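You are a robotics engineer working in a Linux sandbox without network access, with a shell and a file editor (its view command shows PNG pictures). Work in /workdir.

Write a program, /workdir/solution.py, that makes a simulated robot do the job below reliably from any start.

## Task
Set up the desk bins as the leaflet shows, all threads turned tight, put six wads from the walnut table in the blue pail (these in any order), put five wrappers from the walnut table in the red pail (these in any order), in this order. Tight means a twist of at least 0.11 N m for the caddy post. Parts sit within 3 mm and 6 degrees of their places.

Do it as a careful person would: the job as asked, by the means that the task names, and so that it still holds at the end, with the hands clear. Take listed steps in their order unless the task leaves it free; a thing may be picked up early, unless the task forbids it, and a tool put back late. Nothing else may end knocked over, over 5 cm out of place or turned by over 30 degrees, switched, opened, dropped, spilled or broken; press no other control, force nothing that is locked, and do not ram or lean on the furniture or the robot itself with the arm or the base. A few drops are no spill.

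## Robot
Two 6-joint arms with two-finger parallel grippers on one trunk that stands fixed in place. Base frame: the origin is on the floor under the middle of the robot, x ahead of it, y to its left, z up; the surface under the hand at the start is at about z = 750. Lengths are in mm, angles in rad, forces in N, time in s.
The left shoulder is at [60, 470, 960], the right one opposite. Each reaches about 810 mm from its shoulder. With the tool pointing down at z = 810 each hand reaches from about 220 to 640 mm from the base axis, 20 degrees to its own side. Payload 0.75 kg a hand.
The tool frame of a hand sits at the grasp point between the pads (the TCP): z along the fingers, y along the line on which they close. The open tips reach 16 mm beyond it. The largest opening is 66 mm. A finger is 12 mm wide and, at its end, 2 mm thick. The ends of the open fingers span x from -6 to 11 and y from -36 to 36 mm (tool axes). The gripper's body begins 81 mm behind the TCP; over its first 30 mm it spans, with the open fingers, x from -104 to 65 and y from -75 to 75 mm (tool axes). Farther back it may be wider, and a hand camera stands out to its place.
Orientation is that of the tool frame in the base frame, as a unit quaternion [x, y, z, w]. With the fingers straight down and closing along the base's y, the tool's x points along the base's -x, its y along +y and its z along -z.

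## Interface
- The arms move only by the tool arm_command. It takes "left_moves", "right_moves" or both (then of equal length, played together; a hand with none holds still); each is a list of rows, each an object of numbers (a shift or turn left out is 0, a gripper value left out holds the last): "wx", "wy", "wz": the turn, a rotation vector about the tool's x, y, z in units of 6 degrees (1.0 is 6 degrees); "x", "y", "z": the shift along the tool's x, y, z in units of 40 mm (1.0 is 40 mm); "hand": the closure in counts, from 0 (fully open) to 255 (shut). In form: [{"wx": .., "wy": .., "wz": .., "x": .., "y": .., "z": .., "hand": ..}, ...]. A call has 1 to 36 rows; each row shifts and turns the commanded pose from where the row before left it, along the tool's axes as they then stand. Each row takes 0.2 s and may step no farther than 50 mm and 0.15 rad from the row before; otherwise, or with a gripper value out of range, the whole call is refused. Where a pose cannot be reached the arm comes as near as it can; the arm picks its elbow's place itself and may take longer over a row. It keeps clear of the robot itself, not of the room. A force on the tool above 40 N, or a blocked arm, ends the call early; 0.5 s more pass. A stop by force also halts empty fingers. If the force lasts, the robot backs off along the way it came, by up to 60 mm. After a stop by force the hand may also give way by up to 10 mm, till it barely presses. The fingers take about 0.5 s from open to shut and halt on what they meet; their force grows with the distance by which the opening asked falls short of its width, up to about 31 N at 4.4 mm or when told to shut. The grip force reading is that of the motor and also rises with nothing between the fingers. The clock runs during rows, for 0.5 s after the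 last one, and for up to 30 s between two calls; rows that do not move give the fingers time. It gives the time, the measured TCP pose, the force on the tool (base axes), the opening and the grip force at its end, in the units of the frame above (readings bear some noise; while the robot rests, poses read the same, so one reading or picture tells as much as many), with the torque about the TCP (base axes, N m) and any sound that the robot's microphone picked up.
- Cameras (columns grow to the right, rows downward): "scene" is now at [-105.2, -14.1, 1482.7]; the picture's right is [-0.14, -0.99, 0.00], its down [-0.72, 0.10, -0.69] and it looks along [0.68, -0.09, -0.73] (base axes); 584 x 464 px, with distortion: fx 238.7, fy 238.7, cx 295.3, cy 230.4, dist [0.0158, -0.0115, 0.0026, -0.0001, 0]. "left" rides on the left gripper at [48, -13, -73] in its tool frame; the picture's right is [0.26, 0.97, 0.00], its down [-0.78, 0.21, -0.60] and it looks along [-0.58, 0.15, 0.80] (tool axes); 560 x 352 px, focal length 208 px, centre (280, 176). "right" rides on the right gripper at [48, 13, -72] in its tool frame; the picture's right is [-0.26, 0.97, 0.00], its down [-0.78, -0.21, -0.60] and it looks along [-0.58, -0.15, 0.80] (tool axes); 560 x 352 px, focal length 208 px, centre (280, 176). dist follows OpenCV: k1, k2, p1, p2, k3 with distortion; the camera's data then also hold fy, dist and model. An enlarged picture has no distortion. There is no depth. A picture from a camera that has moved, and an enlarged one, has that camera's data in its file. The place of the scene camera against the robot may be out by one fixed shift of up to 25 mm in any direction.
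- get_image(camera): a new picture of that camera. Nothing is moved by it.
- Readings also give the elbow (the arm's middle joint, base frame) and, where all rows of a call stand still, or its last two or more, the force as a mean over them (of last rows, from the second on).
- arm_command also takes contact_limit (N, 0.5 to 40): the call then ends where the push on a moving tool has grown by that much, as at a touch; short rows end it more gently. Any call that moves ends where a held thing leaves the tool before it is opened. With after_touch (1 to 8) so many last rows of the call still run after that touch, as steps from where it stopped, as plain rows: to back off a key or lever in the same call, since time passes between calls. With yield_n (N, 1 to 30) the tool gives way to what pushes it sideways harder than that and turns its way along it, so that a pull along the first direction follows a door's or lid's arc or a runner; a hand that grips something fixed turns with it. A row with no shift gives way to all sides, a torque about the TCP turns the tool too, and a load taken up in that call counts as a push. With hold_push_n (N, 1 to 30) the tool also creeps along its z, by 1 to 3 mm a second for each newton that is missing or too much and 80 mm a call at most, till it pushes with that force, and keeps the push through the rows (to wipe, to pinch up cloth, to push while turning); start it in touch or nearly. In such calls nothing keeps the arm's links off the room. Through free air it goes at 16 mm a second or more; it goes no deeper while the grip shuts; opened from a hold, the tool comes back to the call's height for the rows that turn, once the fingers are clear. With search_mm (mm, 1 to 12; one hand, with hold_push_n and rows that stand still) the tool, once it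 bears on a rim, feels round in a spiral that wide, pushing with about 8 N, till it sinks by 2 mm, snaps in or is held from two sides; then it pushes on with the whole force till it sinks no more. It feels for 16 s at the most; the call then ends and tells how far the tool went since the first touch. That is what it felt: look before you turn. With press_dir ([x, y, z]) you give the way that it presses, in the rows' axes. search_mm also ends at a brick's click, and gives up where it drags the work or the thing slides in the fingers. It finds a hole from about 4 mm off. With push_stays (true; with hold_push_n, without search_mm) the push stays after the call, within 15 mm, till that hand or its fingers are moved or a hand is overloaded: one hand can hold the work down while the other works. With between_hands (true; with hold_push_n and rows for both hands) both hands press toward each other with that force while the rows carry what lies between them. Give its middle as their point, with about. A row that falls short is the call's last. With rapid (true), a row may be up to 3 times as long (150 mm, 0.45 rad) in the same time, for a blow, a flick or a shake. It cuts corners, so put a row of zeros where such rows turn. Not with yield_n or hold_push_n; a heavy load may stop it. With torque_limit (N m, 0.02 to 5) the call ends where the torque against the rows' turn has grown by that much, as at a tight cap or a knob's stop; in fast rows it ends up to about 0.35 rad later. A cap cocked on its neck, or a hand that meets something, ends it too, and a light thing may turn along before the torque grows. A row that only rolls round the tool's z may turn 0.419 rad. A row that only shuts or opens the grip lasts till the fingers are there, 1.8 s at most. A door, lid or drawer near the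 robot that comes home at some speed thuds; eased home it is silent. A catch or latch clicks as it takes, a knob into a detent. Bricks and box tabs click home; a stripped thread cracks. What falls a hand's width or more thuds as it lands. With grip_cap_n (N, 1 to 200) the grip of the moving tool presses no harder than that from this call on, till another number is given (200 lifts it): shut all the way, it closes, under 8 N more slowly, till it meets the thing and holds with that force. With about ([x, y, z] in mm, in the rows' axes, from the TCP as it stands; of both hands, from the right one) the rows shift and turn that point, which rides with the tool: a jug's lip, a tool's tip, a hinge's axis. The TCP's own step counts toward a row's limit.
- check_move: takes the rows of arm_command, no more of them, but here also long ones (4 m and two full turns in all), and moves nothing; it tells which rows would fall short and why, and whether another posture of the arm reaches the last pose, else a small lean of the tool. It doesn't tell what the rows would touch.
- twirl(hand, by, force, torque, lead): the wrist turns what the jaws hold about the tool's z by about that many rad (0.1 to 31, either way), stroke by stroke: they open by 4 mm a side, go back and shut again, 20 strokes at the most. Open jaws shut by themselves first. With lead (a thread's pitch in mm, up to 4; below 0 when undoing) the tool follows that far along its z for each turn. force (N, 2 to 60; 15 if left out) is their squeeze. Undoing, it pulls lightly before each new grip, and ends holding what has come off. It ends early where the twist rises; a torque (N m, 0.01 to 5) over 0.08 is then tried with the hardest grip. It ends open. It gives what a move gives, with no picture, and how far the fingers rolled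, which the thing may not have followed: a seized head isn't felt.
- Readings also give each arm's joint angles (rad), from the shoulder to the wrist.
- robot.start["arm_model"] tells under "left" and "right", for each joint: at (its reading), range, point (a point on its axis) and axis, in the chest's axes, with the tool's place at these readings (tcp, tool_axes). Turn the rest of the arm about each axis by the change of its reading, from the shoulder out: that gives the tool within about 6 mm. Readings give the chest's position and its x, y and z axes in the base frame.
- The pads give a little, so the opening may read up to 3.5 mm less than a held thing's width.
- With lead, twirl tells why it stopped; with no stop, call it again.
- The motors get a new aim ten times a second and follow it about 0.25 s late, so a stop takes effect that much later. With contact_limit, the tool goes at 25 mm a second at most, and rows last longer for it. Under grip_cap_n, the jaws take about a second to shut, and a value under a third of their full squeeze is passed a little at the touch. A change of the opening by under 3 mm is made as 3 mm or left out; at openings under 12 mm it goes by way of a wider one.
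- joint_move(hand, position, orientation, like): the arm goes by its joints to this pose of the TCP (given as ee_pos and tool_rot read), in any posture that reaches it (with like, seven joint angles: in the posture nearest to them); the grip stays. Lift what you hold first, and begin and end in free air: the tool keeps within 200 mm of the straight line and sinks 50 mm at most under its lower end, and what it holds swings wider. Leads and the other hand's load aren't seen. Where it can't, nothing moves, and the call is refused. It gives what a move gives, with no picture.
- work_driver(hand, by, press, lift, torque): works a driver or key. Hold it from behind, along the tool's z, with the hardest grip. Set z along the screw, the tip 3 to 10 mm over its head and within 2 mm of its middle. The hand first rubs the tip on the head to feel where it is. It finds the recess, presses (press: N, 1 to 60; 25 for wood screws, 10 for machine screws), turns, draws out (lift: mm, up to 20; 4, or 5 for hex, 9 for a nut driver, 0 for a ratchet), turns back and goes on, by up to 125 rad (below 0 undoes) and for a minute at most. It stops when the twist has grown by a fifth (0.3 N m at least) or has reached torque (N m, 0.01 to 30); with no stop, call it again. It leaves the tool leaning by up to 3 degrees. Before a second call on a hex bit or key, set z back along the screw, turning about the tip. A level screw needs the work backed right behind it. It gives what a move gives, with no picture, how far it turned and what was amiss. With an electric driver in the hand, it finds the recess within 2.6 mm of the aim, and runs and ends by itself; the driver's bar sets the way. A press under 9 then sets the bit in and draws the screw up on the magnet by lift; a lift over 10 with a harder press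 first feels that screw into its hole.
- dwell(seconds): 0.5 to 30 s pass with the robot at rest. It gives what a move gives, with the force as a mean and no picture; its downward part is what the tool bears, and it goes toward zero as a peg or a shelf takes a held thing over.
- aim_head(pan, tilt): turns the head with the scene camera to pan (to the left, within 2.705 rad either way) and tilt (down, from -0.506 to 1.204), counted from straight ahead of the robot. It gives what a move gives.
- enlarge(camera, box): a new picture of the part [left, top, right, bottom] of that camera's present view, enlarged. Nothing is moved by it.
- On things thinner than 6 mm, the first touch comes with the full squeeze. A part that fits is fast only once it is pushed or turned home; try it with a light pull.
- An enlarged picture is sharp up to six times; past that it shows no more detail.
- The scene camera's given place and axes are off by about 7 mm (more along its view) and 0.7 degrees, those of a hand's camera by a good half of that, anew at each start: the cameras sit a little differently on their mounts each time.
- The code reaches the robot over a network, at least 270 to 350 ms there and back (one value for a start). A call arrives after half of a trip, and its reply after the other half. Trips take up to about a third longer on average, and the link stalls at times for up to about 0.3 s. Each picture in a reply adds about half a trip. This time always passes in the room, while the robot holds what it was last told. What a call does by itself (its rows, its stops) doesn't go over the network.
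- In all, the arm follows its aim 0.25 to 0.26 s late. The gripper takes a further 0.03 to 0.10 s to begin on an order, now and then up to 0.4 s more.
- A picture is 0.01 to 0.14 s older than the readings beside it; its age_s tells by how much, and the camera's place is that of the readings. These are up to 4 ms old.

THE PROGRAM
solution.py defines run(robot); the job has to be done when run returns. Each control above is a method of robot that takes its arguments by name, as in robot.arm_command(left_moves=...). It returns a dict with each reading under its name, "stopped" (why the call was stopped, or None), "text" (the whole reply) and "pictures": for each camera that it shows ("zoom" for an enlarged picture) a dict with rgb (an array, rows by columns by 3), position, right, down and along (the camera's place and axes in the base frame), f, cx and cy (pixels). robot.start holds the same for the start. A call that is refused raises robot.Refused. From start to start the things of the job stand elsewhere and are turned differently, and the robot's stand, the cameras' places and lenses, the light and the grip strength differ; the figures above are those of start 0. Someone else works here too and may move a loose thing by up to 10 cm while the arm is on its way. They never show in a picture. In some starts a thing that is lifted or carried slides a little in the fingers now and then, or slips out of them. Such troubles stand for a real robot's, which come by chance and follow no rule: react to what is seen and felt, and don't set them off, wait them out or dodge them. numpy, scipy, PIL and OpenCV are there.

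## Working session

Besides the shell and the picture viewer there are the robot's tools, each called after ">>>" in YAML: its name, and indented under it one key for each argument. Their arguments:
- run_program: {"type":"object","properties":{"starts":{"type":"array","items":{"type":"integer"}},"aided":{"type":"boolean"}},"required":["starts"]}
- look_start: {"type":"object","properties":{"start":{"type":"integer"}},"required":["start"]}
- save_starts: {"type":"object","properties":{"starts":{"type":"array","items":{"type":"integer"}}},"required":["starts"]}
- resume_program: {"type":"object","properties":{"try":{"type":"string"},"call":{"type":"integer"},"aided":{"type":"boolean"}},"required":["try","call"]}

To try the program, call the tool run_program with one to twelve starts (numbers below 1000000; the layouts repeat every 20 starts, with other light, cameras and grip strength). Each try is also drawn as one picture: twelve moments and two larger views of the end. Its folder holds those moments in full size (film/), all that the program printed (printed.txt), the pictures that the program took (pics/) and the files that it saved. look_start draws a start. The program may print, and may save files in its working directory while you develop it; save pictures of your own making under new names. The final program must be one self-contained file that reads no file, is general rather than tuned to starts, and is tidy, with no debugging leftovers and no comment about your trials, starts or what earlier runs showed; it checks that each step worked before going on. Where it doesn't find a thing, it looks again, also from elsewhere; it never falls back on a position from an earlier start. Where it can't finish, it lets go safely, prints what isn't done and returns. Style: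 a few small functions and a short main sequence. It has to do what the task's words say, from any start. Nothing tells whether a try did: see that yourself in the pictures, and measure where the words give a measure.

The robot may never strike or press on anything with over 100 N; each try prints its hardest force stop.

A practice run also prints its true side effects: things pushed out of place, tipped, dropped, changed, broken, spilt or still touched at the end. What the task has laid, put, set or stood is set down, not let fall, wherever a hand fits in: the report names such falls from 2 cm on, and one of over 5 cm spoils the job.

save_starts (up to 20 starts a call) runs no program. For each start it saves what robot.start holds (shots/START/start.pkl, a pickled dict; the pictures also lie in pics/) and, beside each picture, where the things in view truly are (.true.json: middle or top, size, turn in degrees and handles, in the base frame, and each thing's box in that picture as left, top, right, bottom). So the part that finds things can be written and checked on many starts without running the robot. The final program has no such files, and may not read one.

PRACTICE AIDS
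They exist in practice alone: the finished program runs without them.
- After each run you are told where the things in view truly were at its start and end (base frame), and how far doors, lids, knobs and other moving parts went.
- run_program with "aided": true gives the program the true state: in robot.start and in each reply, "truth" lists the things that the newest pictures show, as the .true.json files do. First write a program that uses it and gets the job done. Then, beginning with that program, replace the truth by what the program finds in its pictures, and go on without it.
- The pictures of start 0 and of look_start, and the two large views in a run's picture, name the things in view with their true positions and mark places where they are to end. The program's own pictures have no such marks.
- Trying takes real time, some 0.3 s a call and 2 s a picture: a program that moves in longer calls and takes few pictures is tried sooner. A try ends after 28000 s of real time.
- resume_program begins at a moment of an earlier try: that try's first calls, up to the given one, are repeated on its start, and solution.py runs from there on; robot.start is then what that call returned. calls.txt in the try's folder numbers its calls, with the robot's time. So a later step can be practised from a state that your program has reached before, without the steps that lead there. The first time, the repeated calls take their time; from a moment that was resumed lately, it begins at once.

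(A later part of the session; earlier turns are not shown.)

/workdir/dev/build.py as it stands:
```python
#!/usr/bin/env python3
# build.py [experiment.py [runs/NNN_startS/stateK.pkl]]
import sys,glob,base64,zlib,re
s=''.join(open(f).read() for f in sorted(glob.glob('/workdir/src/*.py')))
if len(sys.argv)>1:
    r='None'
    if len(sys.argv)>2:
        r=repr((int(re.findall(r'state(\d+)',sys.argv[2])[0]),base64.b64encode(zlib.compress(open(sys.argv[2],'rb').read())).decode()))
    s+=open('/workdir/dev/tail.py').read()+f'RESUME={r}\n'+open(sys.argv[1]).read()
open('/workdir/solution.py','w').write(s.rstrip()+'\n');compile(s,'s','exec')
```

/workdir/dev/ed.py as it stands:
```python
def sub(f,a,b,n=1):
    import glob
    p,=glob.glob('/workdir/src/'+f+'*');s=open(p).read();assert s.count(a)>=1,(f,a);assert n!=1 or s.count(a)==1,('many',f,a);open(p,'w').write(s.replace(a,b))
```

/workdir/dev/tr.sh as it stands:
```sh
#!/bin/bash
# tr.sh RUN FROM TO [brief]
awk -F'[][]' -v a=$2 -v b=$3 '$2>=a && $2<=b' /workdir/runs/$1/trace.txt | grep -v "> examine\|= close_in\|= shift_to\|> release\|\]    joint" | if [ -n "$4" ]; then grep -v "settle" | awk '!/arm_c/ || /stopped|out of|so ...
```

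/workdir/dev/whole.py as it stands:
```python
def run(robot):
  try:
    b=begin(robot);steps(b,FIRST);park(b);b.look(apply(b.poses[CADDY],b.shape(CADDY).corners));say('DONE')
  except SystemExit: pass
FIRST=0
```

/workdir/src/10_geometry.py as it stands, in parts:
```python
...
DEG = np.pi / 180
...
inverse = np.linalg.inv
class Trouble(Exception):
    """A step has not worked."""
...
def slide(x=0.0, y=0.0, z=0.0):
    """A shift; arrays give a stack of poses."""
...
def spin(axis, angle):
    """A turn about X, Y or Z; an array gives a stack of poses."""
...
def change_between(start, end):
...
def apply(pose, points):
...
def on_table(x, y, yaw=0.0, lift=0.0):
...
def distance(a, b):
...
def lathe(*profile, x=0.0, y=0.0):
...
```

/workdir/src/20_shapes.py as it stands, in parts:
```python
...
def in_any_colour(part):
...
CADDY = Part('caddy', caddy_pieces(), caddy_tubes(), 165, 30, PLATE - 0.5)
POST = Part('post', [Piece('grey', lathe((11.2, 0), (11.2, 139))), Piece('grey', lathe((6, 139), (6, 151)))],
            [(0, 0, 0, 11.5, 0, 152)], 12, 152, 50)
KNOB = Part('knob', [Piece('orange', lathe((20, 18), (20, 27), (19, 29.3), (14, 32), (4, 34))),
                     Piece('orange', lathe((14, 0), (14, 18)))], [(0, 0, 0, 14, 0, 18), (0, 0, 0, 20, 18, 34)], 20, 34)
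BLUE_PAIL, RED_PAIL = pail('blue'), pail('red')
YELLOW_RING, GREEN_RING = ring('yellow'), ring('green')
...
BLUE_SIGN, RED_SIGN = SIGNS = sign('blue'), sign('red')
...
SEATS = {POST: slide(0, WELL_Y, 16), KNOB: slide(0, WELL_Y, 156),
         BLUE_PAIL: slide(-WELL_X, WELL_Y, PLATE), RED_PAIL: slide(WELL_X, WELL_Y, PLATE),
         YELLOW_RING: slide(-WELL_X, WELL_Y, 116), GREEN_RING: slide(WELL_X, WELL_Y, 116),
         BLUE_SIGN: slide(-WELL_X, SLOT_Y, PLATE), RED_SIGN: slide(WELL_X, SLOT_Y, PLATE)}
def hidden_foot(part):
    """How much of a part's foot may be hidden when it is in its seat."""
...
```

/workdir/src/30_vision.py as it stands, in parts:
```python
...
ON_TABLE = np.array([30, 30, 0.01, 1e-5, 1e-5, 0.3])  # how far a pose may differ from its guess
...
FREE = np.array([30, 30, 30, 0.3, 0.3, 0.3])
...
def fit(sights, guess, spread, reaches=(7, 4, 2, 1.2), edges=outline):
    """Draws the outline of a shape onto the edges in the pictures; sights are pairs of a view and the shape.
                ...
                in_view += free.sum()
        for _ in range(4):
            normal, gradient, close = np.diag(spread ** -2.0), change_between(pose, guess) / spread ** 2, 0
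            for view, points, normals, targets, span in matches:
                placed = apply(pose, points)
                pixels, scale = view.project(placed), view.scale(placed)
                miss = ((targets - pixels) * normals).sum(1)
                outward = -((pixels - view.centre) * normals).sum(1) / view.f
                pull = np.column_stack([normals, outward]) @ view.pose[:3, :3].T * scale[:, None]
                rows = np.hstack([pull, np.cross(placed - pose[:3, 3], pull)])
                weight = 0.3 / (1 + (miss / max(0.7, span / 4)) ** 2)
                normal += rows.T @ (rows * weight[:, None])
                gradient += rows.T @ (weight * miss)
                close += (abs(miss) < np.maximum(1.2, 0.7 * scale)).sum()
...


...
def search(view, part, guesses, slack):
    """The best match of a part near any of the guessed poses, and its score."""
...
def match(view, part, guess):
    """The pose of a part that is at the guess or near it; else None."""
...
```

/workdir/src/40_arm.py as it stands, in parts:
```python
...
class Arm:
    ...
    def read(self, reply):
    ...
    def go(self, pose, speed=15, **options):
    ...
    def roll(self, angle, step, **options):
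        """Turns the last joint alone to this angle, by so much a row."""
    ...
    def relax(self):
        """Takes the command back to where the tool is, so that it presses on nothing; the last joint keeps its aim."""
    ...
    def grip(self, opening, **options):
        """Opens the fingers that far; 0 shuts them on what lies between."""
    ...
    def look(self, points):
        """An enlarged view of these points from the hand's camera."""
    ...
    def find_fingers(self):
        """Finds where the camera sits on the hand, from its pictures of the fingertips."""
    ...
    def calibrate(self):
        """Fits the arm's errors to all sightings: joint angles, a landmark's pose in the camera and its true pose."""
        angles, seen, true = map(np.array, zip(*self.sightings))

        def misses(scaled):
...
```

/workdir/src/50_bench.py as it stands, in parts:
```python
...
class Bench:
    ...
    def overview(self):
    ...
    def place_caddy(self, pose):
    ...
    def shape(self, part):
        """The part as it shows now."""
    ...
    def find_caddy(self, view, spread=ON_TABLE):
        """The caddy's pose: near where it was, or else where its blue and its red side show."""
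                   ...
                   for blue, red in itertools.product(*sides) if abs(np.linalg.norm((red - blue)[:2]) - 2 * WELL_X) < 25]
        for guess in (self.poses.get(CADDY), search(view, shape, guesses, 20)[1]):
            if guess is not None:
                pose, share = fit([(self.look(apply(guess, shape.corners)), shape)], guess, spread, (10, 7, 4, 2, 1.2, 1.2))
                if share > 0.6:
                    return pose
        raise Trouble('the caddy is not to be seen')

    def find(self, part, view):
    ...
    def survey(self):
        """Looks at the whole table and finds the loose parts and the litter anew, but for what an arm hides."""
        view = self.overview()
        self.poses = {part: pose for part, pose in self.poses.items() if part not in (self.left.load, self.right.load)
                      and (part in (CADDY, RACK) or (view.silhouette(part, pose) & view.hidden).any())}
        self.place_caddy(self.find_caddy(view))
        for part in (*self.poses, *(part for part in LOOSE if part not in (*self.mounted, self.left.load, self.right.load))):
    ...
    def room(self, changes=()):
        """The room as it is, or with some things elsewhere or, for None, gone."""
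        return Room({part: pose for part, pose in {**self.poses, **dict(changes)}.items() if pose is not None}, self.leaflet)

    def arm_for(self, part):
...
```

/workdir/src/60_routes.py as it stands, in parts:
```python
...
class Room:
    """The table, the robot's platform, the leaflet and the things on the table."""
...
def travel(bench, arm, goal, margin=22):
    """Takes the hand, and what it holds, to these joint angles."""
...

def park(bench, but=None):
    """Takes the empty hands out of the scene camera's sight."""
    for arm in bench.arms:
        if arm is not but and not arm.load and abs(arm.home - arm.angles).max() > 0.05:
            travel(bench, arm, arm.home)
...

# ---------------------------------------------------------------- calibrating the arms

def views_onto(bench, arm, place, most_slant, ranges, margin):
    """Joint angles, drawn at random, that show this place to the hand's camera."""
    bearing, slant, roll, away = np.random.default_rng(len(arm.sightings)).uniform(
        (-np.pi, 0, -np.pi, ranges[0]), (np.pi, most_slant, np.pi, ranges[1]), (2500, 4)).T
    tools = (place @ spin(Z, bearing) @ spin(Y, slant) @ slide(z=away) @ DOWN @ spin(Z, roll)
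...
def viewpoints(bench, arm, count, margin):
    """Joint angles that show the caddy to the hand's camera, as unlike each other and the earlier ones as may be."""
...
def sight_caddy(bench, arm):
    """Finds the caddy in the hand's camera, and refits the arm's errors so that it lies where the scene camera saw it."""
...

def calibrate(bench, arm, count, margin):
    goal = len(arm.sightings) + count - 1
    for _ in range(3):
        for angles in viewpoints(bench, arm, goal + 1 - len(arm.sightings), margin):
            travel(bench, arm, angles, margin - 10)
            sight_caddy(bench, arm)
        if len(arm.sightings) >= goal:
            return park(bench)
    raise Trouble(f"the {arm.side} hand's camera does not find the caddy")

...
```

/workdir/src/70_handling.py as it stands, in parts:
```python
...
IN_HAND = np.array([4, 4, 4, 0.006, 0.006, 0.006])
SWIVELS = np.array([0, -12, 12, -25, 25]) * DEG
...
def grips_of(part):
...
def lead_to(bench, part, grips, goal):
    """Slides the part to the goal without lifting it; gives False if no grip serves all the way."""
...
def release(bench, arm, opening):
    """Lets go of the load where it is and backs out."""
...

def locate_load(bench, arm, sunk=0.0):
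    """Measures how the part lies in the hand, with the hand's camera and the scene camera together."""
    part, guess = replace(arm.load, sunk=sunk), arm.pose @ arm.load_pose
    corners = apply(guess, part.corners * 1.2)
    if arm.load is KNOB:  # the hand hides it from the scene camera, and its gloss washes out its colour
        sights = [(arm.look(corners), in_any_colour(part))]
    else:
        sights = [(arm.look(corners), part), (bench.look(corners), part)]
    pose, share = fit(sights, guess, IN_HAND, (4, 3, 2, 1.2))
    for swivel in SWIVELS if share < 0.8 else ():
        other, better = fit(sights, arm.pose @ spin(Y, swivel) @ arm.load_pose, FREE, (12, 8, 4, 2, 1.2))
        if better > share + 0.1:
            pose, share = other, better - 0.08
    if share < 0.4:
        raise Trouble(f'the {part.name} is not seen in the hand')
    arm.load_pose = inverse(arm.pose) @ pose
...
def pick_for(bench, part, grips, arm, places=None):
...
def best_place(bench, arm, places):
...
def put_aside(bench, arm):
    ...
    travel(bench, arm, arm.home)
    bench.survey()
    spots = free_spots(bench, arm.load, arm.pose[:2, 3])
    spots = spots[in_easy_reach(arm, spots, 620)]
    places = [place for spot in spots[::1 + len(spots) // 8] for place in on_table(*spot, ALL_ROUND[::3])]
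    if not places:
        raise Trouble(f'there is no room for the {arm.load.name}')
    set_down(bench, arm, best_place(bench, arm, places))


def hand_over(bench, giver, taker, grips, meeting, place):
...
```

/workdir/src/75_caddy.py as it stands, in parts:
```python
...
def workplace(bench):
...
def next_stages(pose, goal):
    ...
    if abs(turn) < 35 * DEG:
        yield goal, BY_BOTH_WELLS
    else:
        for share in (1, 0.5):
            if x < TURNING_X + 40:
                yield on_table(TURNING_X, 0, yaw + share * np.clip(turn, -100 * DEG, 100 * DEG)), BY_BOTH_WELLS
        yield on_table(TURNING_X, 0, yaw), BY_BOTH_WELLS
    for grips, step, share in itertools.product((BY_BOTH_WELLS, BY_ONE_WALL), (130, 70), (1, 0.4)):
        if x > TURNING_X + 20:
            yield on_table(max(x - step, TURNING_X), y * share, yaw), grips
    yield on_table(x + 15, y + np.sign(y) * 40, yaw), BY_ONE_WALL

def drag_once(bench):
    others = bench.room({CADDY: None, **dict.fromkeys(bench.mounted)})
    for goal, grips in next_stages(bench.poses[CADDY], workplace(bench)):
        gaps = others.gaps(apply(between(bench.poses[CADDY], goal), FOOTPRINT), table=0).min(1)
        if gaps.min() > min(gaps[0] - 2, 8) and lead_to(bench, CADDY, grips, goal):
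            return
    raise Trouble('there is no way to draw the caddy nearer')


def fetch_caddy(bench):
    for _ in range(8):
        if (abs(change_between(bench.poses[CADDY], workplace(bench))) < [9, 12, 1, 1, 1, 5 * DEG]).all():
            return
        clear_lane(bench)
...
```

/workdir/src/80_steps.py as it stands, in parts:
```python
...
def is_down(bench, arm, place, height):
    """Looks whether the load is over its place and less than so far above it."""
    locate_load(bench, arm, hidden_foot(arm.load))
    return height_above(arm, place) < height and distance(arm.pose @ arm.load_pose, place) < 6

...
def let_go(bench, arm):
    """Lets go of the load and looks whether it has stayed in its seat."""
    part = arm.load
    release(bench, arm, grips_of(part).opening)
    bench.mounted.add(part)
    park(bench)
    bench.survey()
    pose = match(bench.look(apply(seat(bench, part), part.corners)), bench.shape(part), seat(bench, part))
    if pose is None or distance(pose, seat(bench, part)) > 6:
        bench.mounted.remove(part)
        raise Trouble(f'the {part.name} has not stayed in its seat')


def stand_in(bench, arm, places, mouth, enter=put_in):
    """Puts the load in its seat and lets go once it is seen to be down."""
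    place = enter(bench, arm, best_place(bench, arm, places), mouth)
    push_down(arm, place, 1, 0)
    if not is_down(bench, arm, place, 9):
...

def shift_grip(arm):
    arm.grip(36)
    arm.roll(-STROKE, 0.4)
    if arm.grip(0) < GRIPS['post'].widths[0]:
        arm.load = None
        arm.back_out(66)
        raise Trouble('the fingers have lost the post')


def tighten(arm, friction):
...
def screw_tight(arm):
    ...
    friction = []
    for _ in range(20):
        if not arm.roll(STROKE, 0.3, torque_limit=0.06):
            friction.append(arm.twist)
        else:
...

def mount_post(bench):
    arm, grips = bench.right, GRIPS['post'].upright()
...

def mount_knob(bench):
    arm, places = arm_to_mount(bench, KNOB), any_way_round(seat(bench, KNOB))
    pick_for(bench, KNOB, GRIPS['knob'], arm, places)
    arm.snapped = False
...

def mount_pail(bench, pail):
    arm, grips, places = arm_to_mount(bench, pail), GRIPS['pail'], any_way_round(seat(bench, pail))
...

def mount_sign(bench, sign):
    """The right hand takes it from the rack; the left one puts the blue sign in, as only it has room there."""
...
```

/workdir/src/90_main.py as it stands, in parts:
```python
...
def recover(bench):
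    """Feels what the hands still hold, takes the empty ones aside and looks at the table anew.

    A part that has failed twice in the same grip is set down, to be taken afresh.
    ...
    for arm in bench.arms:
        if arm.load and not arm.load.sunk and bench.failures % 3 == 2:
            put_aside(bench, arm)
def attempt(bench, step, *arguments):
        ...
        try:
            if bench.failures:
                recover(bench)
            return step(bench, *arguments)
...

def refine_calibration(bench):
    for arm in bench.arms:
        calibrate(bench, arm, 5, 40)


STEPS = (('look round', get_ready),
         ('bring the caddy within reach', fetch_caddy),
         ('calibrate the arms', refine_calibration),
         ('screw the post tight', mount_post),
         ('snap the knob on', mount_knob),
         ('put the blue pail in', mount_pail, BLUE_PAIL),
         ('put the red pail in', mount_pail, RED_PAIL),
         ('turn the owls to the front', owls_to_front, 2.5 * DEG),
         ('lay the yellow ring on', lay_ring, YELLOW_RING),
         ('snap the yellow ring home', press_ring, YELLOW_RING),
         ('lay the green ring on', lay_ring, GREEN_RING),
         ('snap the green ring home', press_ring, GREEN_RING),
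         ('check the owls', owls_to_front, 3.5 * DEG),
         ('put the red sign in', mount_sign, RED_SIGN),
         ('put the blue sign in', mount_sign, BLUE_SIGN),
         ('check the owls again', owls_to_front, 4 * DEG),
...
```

```bash
cd /workdir && cp -r src /tmp/src058 && python3 - <<'E'
exec(open('dev/ed.py').read())
sub('20',"lathe((11.2, 0), (11.2, 139))","lathe((10.9, 0), (10.9, 139))")
# caddy finding
sub('50','''        for guess in (self.poses.get(CADDY), search(view, shape, guesses, 20)[1]):
            if guess is not None:
                pose, share = fit([(self.look(apply(guess, shape.corners)), shape)], guess, spread, (10, 7, 4, 2, 1.2, 1.2))
                if share > 0.6:
                    return pose
        raise Trouble('the caddy is not to be seen')
''','''        best, best_share = None, 0.4
        for guess in (self.poses.get(CADDY), search(view, shape, guesses, 20)[1]):
            if guess is not None and best_share < 0.6:
                pose, share = fit([(self.look(apply(guess, shape.corners)), shape)], guess, spread, (10, 7, 4, 2) * 2 + (1.2, 1.2))
                if share > best_share:
                    best, best_share = pose, share
        if best is None:
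            raise Trouble('the caddy is not to be seen')
        return best
''')
sub('50','''        view = self.overview()
        self.poses = {''','''        view = self.overview()
        caddy = self.find_caddy(view)
        self.poses = {''')
sub('50',"self.place_caddy(self.find_caddy(view))","self.place_caddy(caddy)")
sub('50','''        return Room({part: pose for part, pose in {**self.poses, **dict(changes)}.items() if pose is not None}, self.leaflet)
''','''        changes = dict(changes)
        if CADDY in changes:
            changes.update({part: None if changes[CADDY] is None else changes[CADDY] @ SEATS[part] for part in self.mounted})
        return Room({part: pose for part, pose in {**self.poses, **changes}.items() if pose is not None}, self.leaflet)
''')
sub('75',"bench.room({CADDY: None, **dict.fromkeys(bench.mounted)})","bench.room({CADDY: None})")
sub('75','''lead_to(bench, CADDY, grips, goal):
            return
''','''lead_to(bench, CADDY, grips, goal):
            return bench.place_caddy(bench.poses[CADDY])
''')
sub('75','''        yield goal, BY_BOTH_WELLS
    else:
        for share in (1, 0.5):
            if x < TURNING_X + 40:
                yield on_table(TURNING_X, 0, yaw + share * np.clip(turn, -100 * DEG, 100 * DEG)), BY_BOTH_WELLS
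        yield on_table(TURNING_X, 0, yaw), BY_BOTH_WELLS
''','''        yield goal, BY_BOTH_WELLS
        if x < TURNING_X + 40:
            yield goal, BY_ONE_WALL
    else:
        for grips, share in itertools.product((BY_BOTH_WELLS, BY_ONE_WALL), (1, 0.5)):
            if x < TURNING_X + 40:
                yield on_table(TURNING_X, 0, yaw + share * np.clip(turn, -100 * DEG, 100 * DEG)), grips
        yield on_table(TURNING_X, 0, yaw), BY_BOTH_WELLS
''')
sub('75','''def fetch_caddy(bench):
    for _ in range(8):
        if (abs(change_between(bench.poses[CADDY], workplace(bench))) < [9, 12, 1, 1, 1, 5 * DEG]).all():
''','''def fetch_caddy(bench, slack):
    for _ in range(8):
        if (abs(change_between(bench.poses[CADDY], workplace(bench))) < slack * np.array([9, 12, 1, 1, 1, 5 * DEG])).all():
''')
# calibration
sub('40','''        angles, seen, true = map(np.array, zip(*self.sightings))
''','''        angles, seen, true = map(np.array, zip(*self.sightings))
''')
sub('60',"    if share > 0.6:\n        arm.sightings","    if share > 0.6 and distance(pose, caddy) < (25 if arm.sightings else 50):\n        arm.sightings")
sub('60','''    for _ in range(3):
        for angles in viewpoints(bench, arm, goal + 1 - len(arm.sightings), margin):
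            travel(bench, arm, angles, margin - 10)
            sight_caddy(bench, arm)
        if len(arm.sightings) >= goal:
            return park(bench)
''','''    for _ in range(4):
        caddy, before = bench.poses[CADDY], (list(arm.sightings), arm.error)
        for angles in viewpoints(bench, arm, goal + 1 - len(arm.sightings), margin):
            travel(bench, arm, angles, margin - 10)
            sight_caddy(bench, arm)
        park(bench)
        bench.survey()
        if distance(bench.poses[CADDY], caddy) > 3:  # someone has moved it meanwhile
            arm.sightings, arm.error = before
        elif len(arm.sightings) >= goal:
            return
''')
sub('60','''    bench.survey()
    for arm in bench.arms:
        arm.find_fingers()
        calibrate(bench, arm, 5, 60)
''','''    bench.survey()
    for arm in bench.arms:
        arm.find_fingers()


def calibrate_arms(bench, sightings, margin):
    for arm in bench.arms:
        calibrate(bench, arm, sightings, margin)
''')
sub('60','''def calibrate(bench, arm, count, margin):
    goal = len(arm.sightings) + count - 1
    for _ in range(4):
''','''def calibrate(bench, arm, sightings, margin):
    """Shows the caddy to the hand's camera till the arm has so many sightings of it."""
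    for _ in range(5):
        if len(arm.sightings) >= sightings:
            return
''')
sub('60',"goal + 1 - len(arm.sightings)","sightings + 1 - len(arm.sightings)")
sub('60','''        elif len(arm.sightings) >= goal:
            return
''','')
sub('60','''    bearing, slant, roll, away = np.random.default_rng(len(arm.sightings)).uniform(
''','''    bearing, slant, roll, away = bench.chance.uniform(
''')
sub('60','''def park(bench, but=None):
    """Takes the empty hands out of the scene camera's sight."""
    for arm in bench.arms:
        if arm is not but and not arm.load and abs''','''def park(bench, but=None):
    """Takes the empty hands out of the scene camera's sight."""
    for arm in bench.arms:
        if arm is not but and not arm.load and abs''')
sub('90','''def refine_calibration(bench):
    for arm in bench.arms:
        calibrate(bench, arm, 5, 40)


''','')
sub('90','''         ('bring the caddy within reach', fetch_caddy),
         ('calibrate the arms', refine_calibration),
         ('screw the post tight', mount_post),
''','''         ('calibrate the arms', calibrate_arms, 4, 60),
         ('bring the caddy within reach', fetch_caddy, 1),
         ('calibrate the arms finely', calibrate_arms, 9, 40),
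         ('screw the post tight', mount_post),
         ('set the caddy straight', fetch_caddy, 2),
''')
sub('90','''    """Feels what the hands still hold, takes the empty ones aside and looks at the table anew.
''','''    """Feels what the hands still hold, takes them aside and looks at the table anew.
''')
sub('90','''            arm.load = None
    park(bench)
''','''            arm.load = None
        if arm.load not in (None, CADDY, *bench.mounted):
            travel(bench, arm, arm.home)
    park(bench)
''')
sub('90',"            if bench.failures:\n","            if bench.failures and bench.map:\n")
sub('90',"if arm.load and not arm.load.sunk and bench.failures % 3 == 2:","if arm.load not in (None, CADDY, *bench.mounted) and not arm.load.sunk and bench.failures % 3 == 2:")
# in-hand
sub('70','''def locate_load(bench, arm, sunk=0.0):
''','''def strain(arm, pose):
    """How unlikely it is that the load has come to this pose: it swivels between the pads more readily than it slides or tips."""
    moved = change_between(np.eye(4), inverse(arm.pose) @ pose @ inverse(arm.load_pose))
    return 0.05 + np.linalg.norm(moved[:3]) / 120 + 0.7 * np.hypot(moved[3], moved[5]) + 0.15 * abs(moved[4])


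def locate_load(bench, arm, sunk=0.0):
''')
sub('70','''    if arm.load is KNOB:  # the hand hides it from the scene camera, and its gloss washes out its colour
        sights = [(arm.look(corners), in_any_colour(part))]
    else:
        sights = [(arm.look(corners), part), (bench.look(corners), part)]
    pose, share = fit(sights, guess, IN_HAND, (4, 3, 2, 1.2))
    for swivel in SWIVELS if share < 0.8 else ():
        other, better = fit(sights, arm.pose @ spin(Y, swivel) @ arm.load_pose, FREE, (12, 8, 4, 2, 1.2))
        if better > share + 0.1:
            pose, share = other, better - 0.08
    if share < 0.4:
''','''    if arm.load in (KNOB, POST):  # their gloss takes on other colours
        part = in_any_colour(part)
    sights = [(arm.look(corners), part)]
    if arm.load is not KNOB:  # which the hand hides from the scene camera
        sights.append((bench.look(corners), part))
    pose, share = fit(sights, guess, IN_HAND, (4, 3, 2, 1.2))
    for swivel in SWIVELS if share < (0.5 if arm.load is POST else 0.8) else ():
        other, better = fit(sights, arm.pose @ spin(Y, swivel) @ arm.load_pose, FREE, (12, 8, 4, 2, 1.2))
        if better - strain(arm, other) > share:
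            pose, share = other, better - strain(arm, other)
    if share < 0.35:
''')
sub('80','''    """Looks whether the load is over its place and less than so far above it."""
    locate_load(bench, arm, hidden_foot(arm.load))
''','''    """Tells whether the load is over its place and less than so far above it; all but the post may have swivelled in the fingers."""
    if arm.load is not POST:
        locate_load(bench, arm, hidden_foot(arm.load))
''')
sub('80','''    """Lets go of the load and looks whether it has stayed in its seat."""
    part = arm.load
    release(bench, arm, grips_of(part).opening)
    bench.mounted.add(part)
    park(bench)
    bench.survey()
    pose = match(bench.look(apply(seat(bench, part), part.corners)), bench.shape(part), seat(bench, part))
    if pose is None or distance(pose, seat(bench, part)) > 6:
        bench.mounted.remove(part)
        raise Trouble(f'the {part.name} has not stayed in its seat')
''','''    """Lets go of the load in its seat and looks at the table anew."""
    bench.mounted.add(arm.load)
    release(bench, arm, grips_of(arm.load).opening)
    park(bench)
    bench.survey()


def check_seated(bench, part):
    place = seat(bench, part)
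    pose, share = fit([(bench.look(apply(place, part.corners)), bench.shape(part))], place, ON_TABLE)
    if share < 0.35 or distance(pose, place) > 7:
        bench.mounted.remove(part)
        raise Trouble(f'the {part.name} has not stayed in its seat')
''')
sub('80','''    place = enter(bench, arm, best_place(bench, arm, places), mouth)
''','''    place = enter(bench, arm, best_place(bench, arm, places), mouth)
''')
sub('80','''def shift_grip(arm):
    arm.grip(36)
''','''def shift_grip(arm):
    arm.relax()
    arm.grip(36)
''')
sub('80','''    for _ in range(20):
        if not arm.roll(STROKE''','''    for _ in range(20):
        arm.go(slide(z=-1) @ arm.pose, 4, push=4)  # lest the thread lift the caddy and take it along
        if not arm.roll(STROKE''')
E
grep -n "let_go\|stand_in" src/*
```

```text
src/80_steps.py:113:def let_go(bench, arm):
src/80_steps.py:129:def stand_in(bench, arm, places, mouth, enter=put_in):
src/80_steps.py:136:    let_go(bench, arm)
src/80_steps.py:197:    let_go(bench, arm)
src/80_steps.py:208:    let_go(bench, arm)
src/80_steps.py:227:    stand_in(bench, arm, places, WELL_TOP - PLATE)
src/80_steps.py:253:    stand_in(bench, arm, places, 12)
src/80_steps.py:284:    stand_in(bench, arm, [place], SLOT_TOP - PLATE, hook_in)
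```

```bash
cd /workdir && for r in runs/05[5-8]_start*; do awk '/STEP/{s=$0; if(last!="" ) printf "%s ", last; last=""} /fit (knob|.* pail|.* ring|.* sign) /{ if (s ~ /knob on|pail in|lay the|sign in/) last=substr($4,1,4) $NF}' $r/trace.txt; echo; done | grep . | sed 's/<[^0 ]*//g'
```

```text
00 pail0.88 pail0.99 ring0.99 ring0.96 
0.96 pail0.86 pail0.98 
0.99 pail0.90 pail0.99 ring1.00 ring0.98 
00 pail0.74 pail0.99 ring0.98 ring1.00 
00 pail0.93 pail1.00 
00 pail0.98 pail0.96 ring0.97 
0.94 pail0.82 pail0.99 
00 pail0.68 pail0.98 ring1.00 ring0.95 sign1.00 sign0.99 
00 pail0.84 pail0.99 ring0.99 ring1.00 sign1.00 sign0.99 
00 pail0.85 pail0.89 ring0.98 ring0.97 sign1.00 sign1.00 
00 pail0.66 pail0.93 
00 pail0.90 pail0.91 ring0.98 ring1.00 
00 pail0.87 pail0.97 ring0.97 ring0.97 sign1.00 sign1.00 
00 pail0.87 pail0.94 ring0.99 ring1.00 sign1.00 
00 pail0.90 pail0.98 ring1.00 ring0.98 sign1.00 sign1.00 
```

```bash
cd /workdir && python3 - <<'E'
exec(open('dev/ed.py').read())
s=open('src/80_steps.py').read()
a=s.index('def let_go');b=s.index('def stand_in')
s=s[:a]+'''def let_go(bench, arm):
    bench.mounted.add(arm.load)
    release(bench, arm, grips_of(arm.load).opening)


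def mount(bench, part, put):
    """Puts a part in its seat, and looks whether it has stayed there."""
    if part not in bench.mounted:
        put(bench, part)
    look_round(bench)
    place = seat(bench, part)
    pose, share = fit([(bench.look(apply(place, part.corners)), bench.shape(part))], place, ON_TABLE)
    if share < 0.35 or distance(pose, place) > 7:
        bench.mounted.remove(part)
        raise Trouble(f'the {part.name} has not stayed in its seat')


'''+s[b:]
s=s.replace('def mount_knob(bench):\n    arm, places = arm_to_mount(bench, KNOB), any_way_round(seat(bench, KNOB))\n    pick_for(bench, KNOB,','def snap_knob(bench, knob):\n    arm, places = arm_to_mount(bench, knob), any_way_round(seat(bench, knob))\n    pick_for(bench, knob,')
s=s.replace('def mount_pail','def stand_pail').replace('def mount_sign','def slot_sign').replace('def mount_post','def screw_post')
open('src/80_steps.py','w').write(s)
sub('60','''# ---------------------------------------------------------------- calibrating''','''def look_round(bench):
    park(bench)
    bench.survey()


# ---------------------------------------------------------------- calibrating''')
sub('60','''        park(bench)
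        bench.survey()
        if distance''','''        look_round(bench)
        if distance''')
sub('75','''    for _ in range(8):
        if (abs''','''    for _ in range(8):
        look_round(bench)
        if (abs''')
sub('75','''        drag_once(bench)
        park(bench)
        bench.survey()
''','''        drag_once(bench)
''')
sub('85','''        park(bench)
        bench.survey()
    for lookout''','''        look_round(bench)
    for lookout''')
sub('85','''            park(bench)
            bench.survey()
''','''            look_round(bench)
''')
sub('90','''    park(bench)
    bench.survey()
''','''    look_round(bench)
''')
sub('90',"('look round', get_ready)","('find the things', get_ready)")
sub('90',"mount_post)","screw_post)")
sub('90',"mount_knob)","mount, KNOB, snap_knob)")
sub('90',"mount_pail, BLUE_PAIL)","mount, BLUE_PAIL, stand_pail)")
sub('90',"mount_pail, RED_PAIL)","mount, RED_PAIL, stand_pail)")
sub('90',"lay_ring, YELLOW_RING)","mount, YELLOW_RING, lay_ring)")
sub('90',"lay_ring, GREEN_RING)","mount, GREEN_RING, lay_ring)")
sub('90',"mount_sign, RED_SIGN)","mount, RED_SIGN, slot_sign)")
sub('90',"mount_sign, BLUE_SIGN)","mount, BLUE_SIGN, slot_sign)")
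E
python3 dev/build.py dev/whole.py; cat dev/mock.py | head -30; python3 - <<'E'
exec(open('/workdir/dev/lib.py').read())
for i,s in enumerate(STEPS): print(i,s[0],end='; ')
E
for r in 058_start49 058_start51 058_start54 058_start55 057_start45 057_start46 057_start47; do echo -n "$r "; awk '/STEP/{s=$3" "$4} /> lead_to (blue|red)/{c[s]++} END{for(k in c) printf "%s:%d ",k,c[k]; print ""}' runs/$r/trace.txt; done
```

```text
exec(open('/workdir/dev/lib.py').read())
import traceback
LAY=pickle.load(open('/workdir/dev/layouts.pkl','rb'));START=pickle.load(open('/workdir/shots/0/start.pkl','rb'))
BY={p.name:p for p in (*LOOSE,CADDY,RACK)};EV=[]
def _send(s,aims,**k):
    s.aim=aims[-1];s.angles=s.aim+droop(s.aim)-s.trim;s.calls+=1
def _follow(s,path,speed=0,push=0,**k):
    path=np.reshape(path,(-1,6));assert abs(np.diff(np.vstack([s.angles,path]),axis=0)).max()<1.2 or len(path)<3,'jump';s.angles=path[-1];s.calls+=1
def _grip(s,o,**k):
    s.opening=o if o or not s.load else s.want;return s.opening

Arm.calls=0;Arm.send=_send;Arm.follow=_follow;Arm.grip=_grip;Arm.settle=lambda s,p,*a,**k:s.go(p);Arm.rest_at=lambda s,a:None;Arm.relax=lambda s:None
examine=lambda b,a,p:True
check_caddy=lambda b,a:np.eye(4)
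screw_tight=lambda a:None
snap_home=lambda a,t:True
def sight_owl(b,p): return True
face_front=lambda b,p,s:None
height_above=lambda a,p:0
_wi=way_into
def way_into(b,a,p,o):
    r=_wi(b,a,p,o);EV.append(f'>{r[1]}/{np.arccos(-r[0][2,2])/DEG:.0f}');return r
locate_load=lambda b,a,s=0:None
Bench.look=lambda *a:None
match=lambda v,s,g:g
_ci=close_in
def close_in(b,arm,part,grips,grip):
    arm.want=np.mean(grips.widths);EV.append(f"{arm.side[0]}:{part.name.split()[-1][:4]}{np.arccos(-grip[2,2])/DEG:.0f}");return _ci(b,arm,part,grips,grip)
class Map:
    def __init__(s,b):
0 find the things; 1 calibrate the arms; 2 bring the caddy within reach; 3 calibrate the arms finely; 4 screw the post tight; 5 set the caddy straight; 6 snap the knob on; 7 put the blue pail in; 8 put the red pail in; 9 turn the owls to the front; 10 lay the yellow ring on; 11 snap the yellow ring home; 12 lay the green ring on; 13 snap the green ring home; 14 check the owls; 15 put the red sign in; 16 put the blue sign in; 17 check the owls again; 18 put wad 1 in the blue pail; 19 put wad 2 in the blue pail; 20 put wad 3 in the blue pail; 21 put wad 4 in the blue pail; 22 put wad 5 in the blue pail; 23 put wad 6 in the blue pail; 24 check for stray wads; 25 put wrapper 1 in the red pail; 26 put wrapper 2 in the red pail; 27 put wrapper 3 in the red pail; 28 put wrapper 4 in the red pail; 29 put wrapper 5 in the red pail; 30 check for stray wrappers; 058_start49 turn the:5 
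058_start51 turn the:13 
058_start54 turn the:8 
058_start55 turn the:6 
057_start45 turn the:12 
057_start46 turn the:10 
057_start47 turn the:12 
```

```bash
cd /workdir && for r in 058_start51 058_start54 058_start55 058_start49; do echo $r; awk '/STEP turn the/{f=1} /STEP lay/{f=0} f&&/> lead_to/{l=$0; sub(/.*y/,"",l); g=$(NF-1)} f&&/> close_in/{printf "%s %s from %s to %s grip %s | ", substr($4,1,1), $5, y, g, $(NF-1)} f&&/> sight_owl/{getline; } f&&/= sight_owl/{printf "%s ", $(NF-1)}  f&&/> lead_to/{}' runs/$r/trace.txt | sed 's/from *//g' | cut -c1-900; echo; done; W=170 dev/tr.sh 058_start51 400 440 b | head -50
```

```text
058_start51
True l blue to y-92.1 grip y-142.5 | True l blue to y-92.1 grip y-142.5 | True l blue to y-92.1 grip y-142.5 | True l blue to y-92.1 grip y-22.5 | True l blue to y-92.1 grip y-157.5 | True l blue to y-92.1 grip y172.5 | True False r red to y180.0 grip y7.5 | False r red to y-180.0 grip y67.5 | False r red to y180.0 grip y142.5 | True r red to y-92.1 grip y52.5 | True r red to y-92.1 grip y-82.5 | True r red to y-92.1 grip y-22.5 | True r red to y-92.1 grip y-7.5 | True 

058_start54
False l blue to y-180.0 grip y-7.5 | False l blue to y180.0 grip y-7.5 | False l blue to y-180.0 grip y82.5 | True l blue to y-91.7 grip y172.5 | True False r red to y-180.0 grip y112.5 | False r red to y-180.0 grip y142.5 | False r red to y180.0 grip y142.5 | True r red to y-91.7 grip y-7.5 | True 

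058_start55
False l blue to y-180.0 grip y-7.5 | False l blue to y180.0 grip y-52.5 | True l blue to y-90.3 grip y172.5 | True l blue to y-90.3 grip y-157.5 | True l blue to y-90.3 grip y22.5 | True True r red to y-90.3 grip y-7.5 | True 

058_start49
True l blue to y-91.2 grip y-157.5 | True l blue to y-91.2 grip y172.5 | True True r red to y-91.2 grip y37.5 | True r red to y-91.2 grip y-22.5 | True r red to y-91.2 grip y7.5 | True 

[401] = lead_to blue pail . <[363.8 66.9 758. ] y-92.1 t0.0> -> True 0.2s
[403] > sight_owl blue pail
[404] fit blue pail <[361. 69.1 758. ] y-92.1 t0.0> d [-2.8 2.1 0. 0. 0. -0. ] share 0.87
[404] = sight_owl blue pail -> True 0.0s
[404] > lead_to blue pail . <[361. 69.1 758. ] y-92.1 t0.0>
[404] > close_in left blue pail . <[-34.2 44.6 113. ] y-142.5 t4.4>
[407] fit blue pail <[358.5 68.8 758. ] y-99.8 t0.0> d [-2.5 -0.3 0. -0. 0. -0. ] share 0.66
[407] = examine left blue pail -> True 0.0s
[409] trim [0.0, 0.0] obs [0.02, 0.82]
[412] weigh [0.0, 0.0] -> [-1.13, 0.09]
[415] = lead_to blue pail . <[361. 69.1 758. ] y-92.1 t0.0> -> True 0.2s
[417] > sight_owl blue pail
[418] fit blue pail <[361.8 69.6 758. ] y-92.1 t0.0> d [ 0.8 0.5 0. 0. 0. -0. ] share 0.84
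[418] = sight_owl blue pail -> True 0.0s
[418] > lead_to blue pail . <[361.8 69.6 758. ] y-92.1 t0.0>
[418] > close_in left blue pail . <[ 34.2 -44.6 113. ] y-142.5 t4.4>
[421] fit blue pail <[359.9 69.2 758. ] y-96.2 t0.0> d [-1.9 -0.4 0. 0. 0. 0. ] share 0.85
[421] = examine left blue pail -> True 0.0s
[424] trim [0.17, -0.1] obs [0.51, 0.27]
[427] weigh [0.17, -0.1] -> [0.95, -0.25]
[430] = lead_to blue pail . <[361.8 69.6 758. ] y-92.1 t0.0> -> True 0.2s
[432] > sight_owl blue pail
[433] fit blue pail <[362. 69.8 758. ] y-92.1 t0.0> d [ 0.2 0.2 0. 0. 0. -0. ] share 0.83
[433] = sight_owl blue pail -> True 0.0s
[433] > lead_to blue pail . <[362. 69.8 758. ] y-92.1 t0.0>
[433] > close_in left blue pail . <[-21.5 -51.9 113. ] y-22.5 t4.4>
[436] fit blue pail <[361. 68.8 758. ] y-88.2 t0.0> d [-1. -0.9 0. -0. -0. 0. ] share 0.76
[436] = examine left blue pail -> True 0.0s
[438] trim [0.0, 0.0] obs [0.39, 0.58]
```

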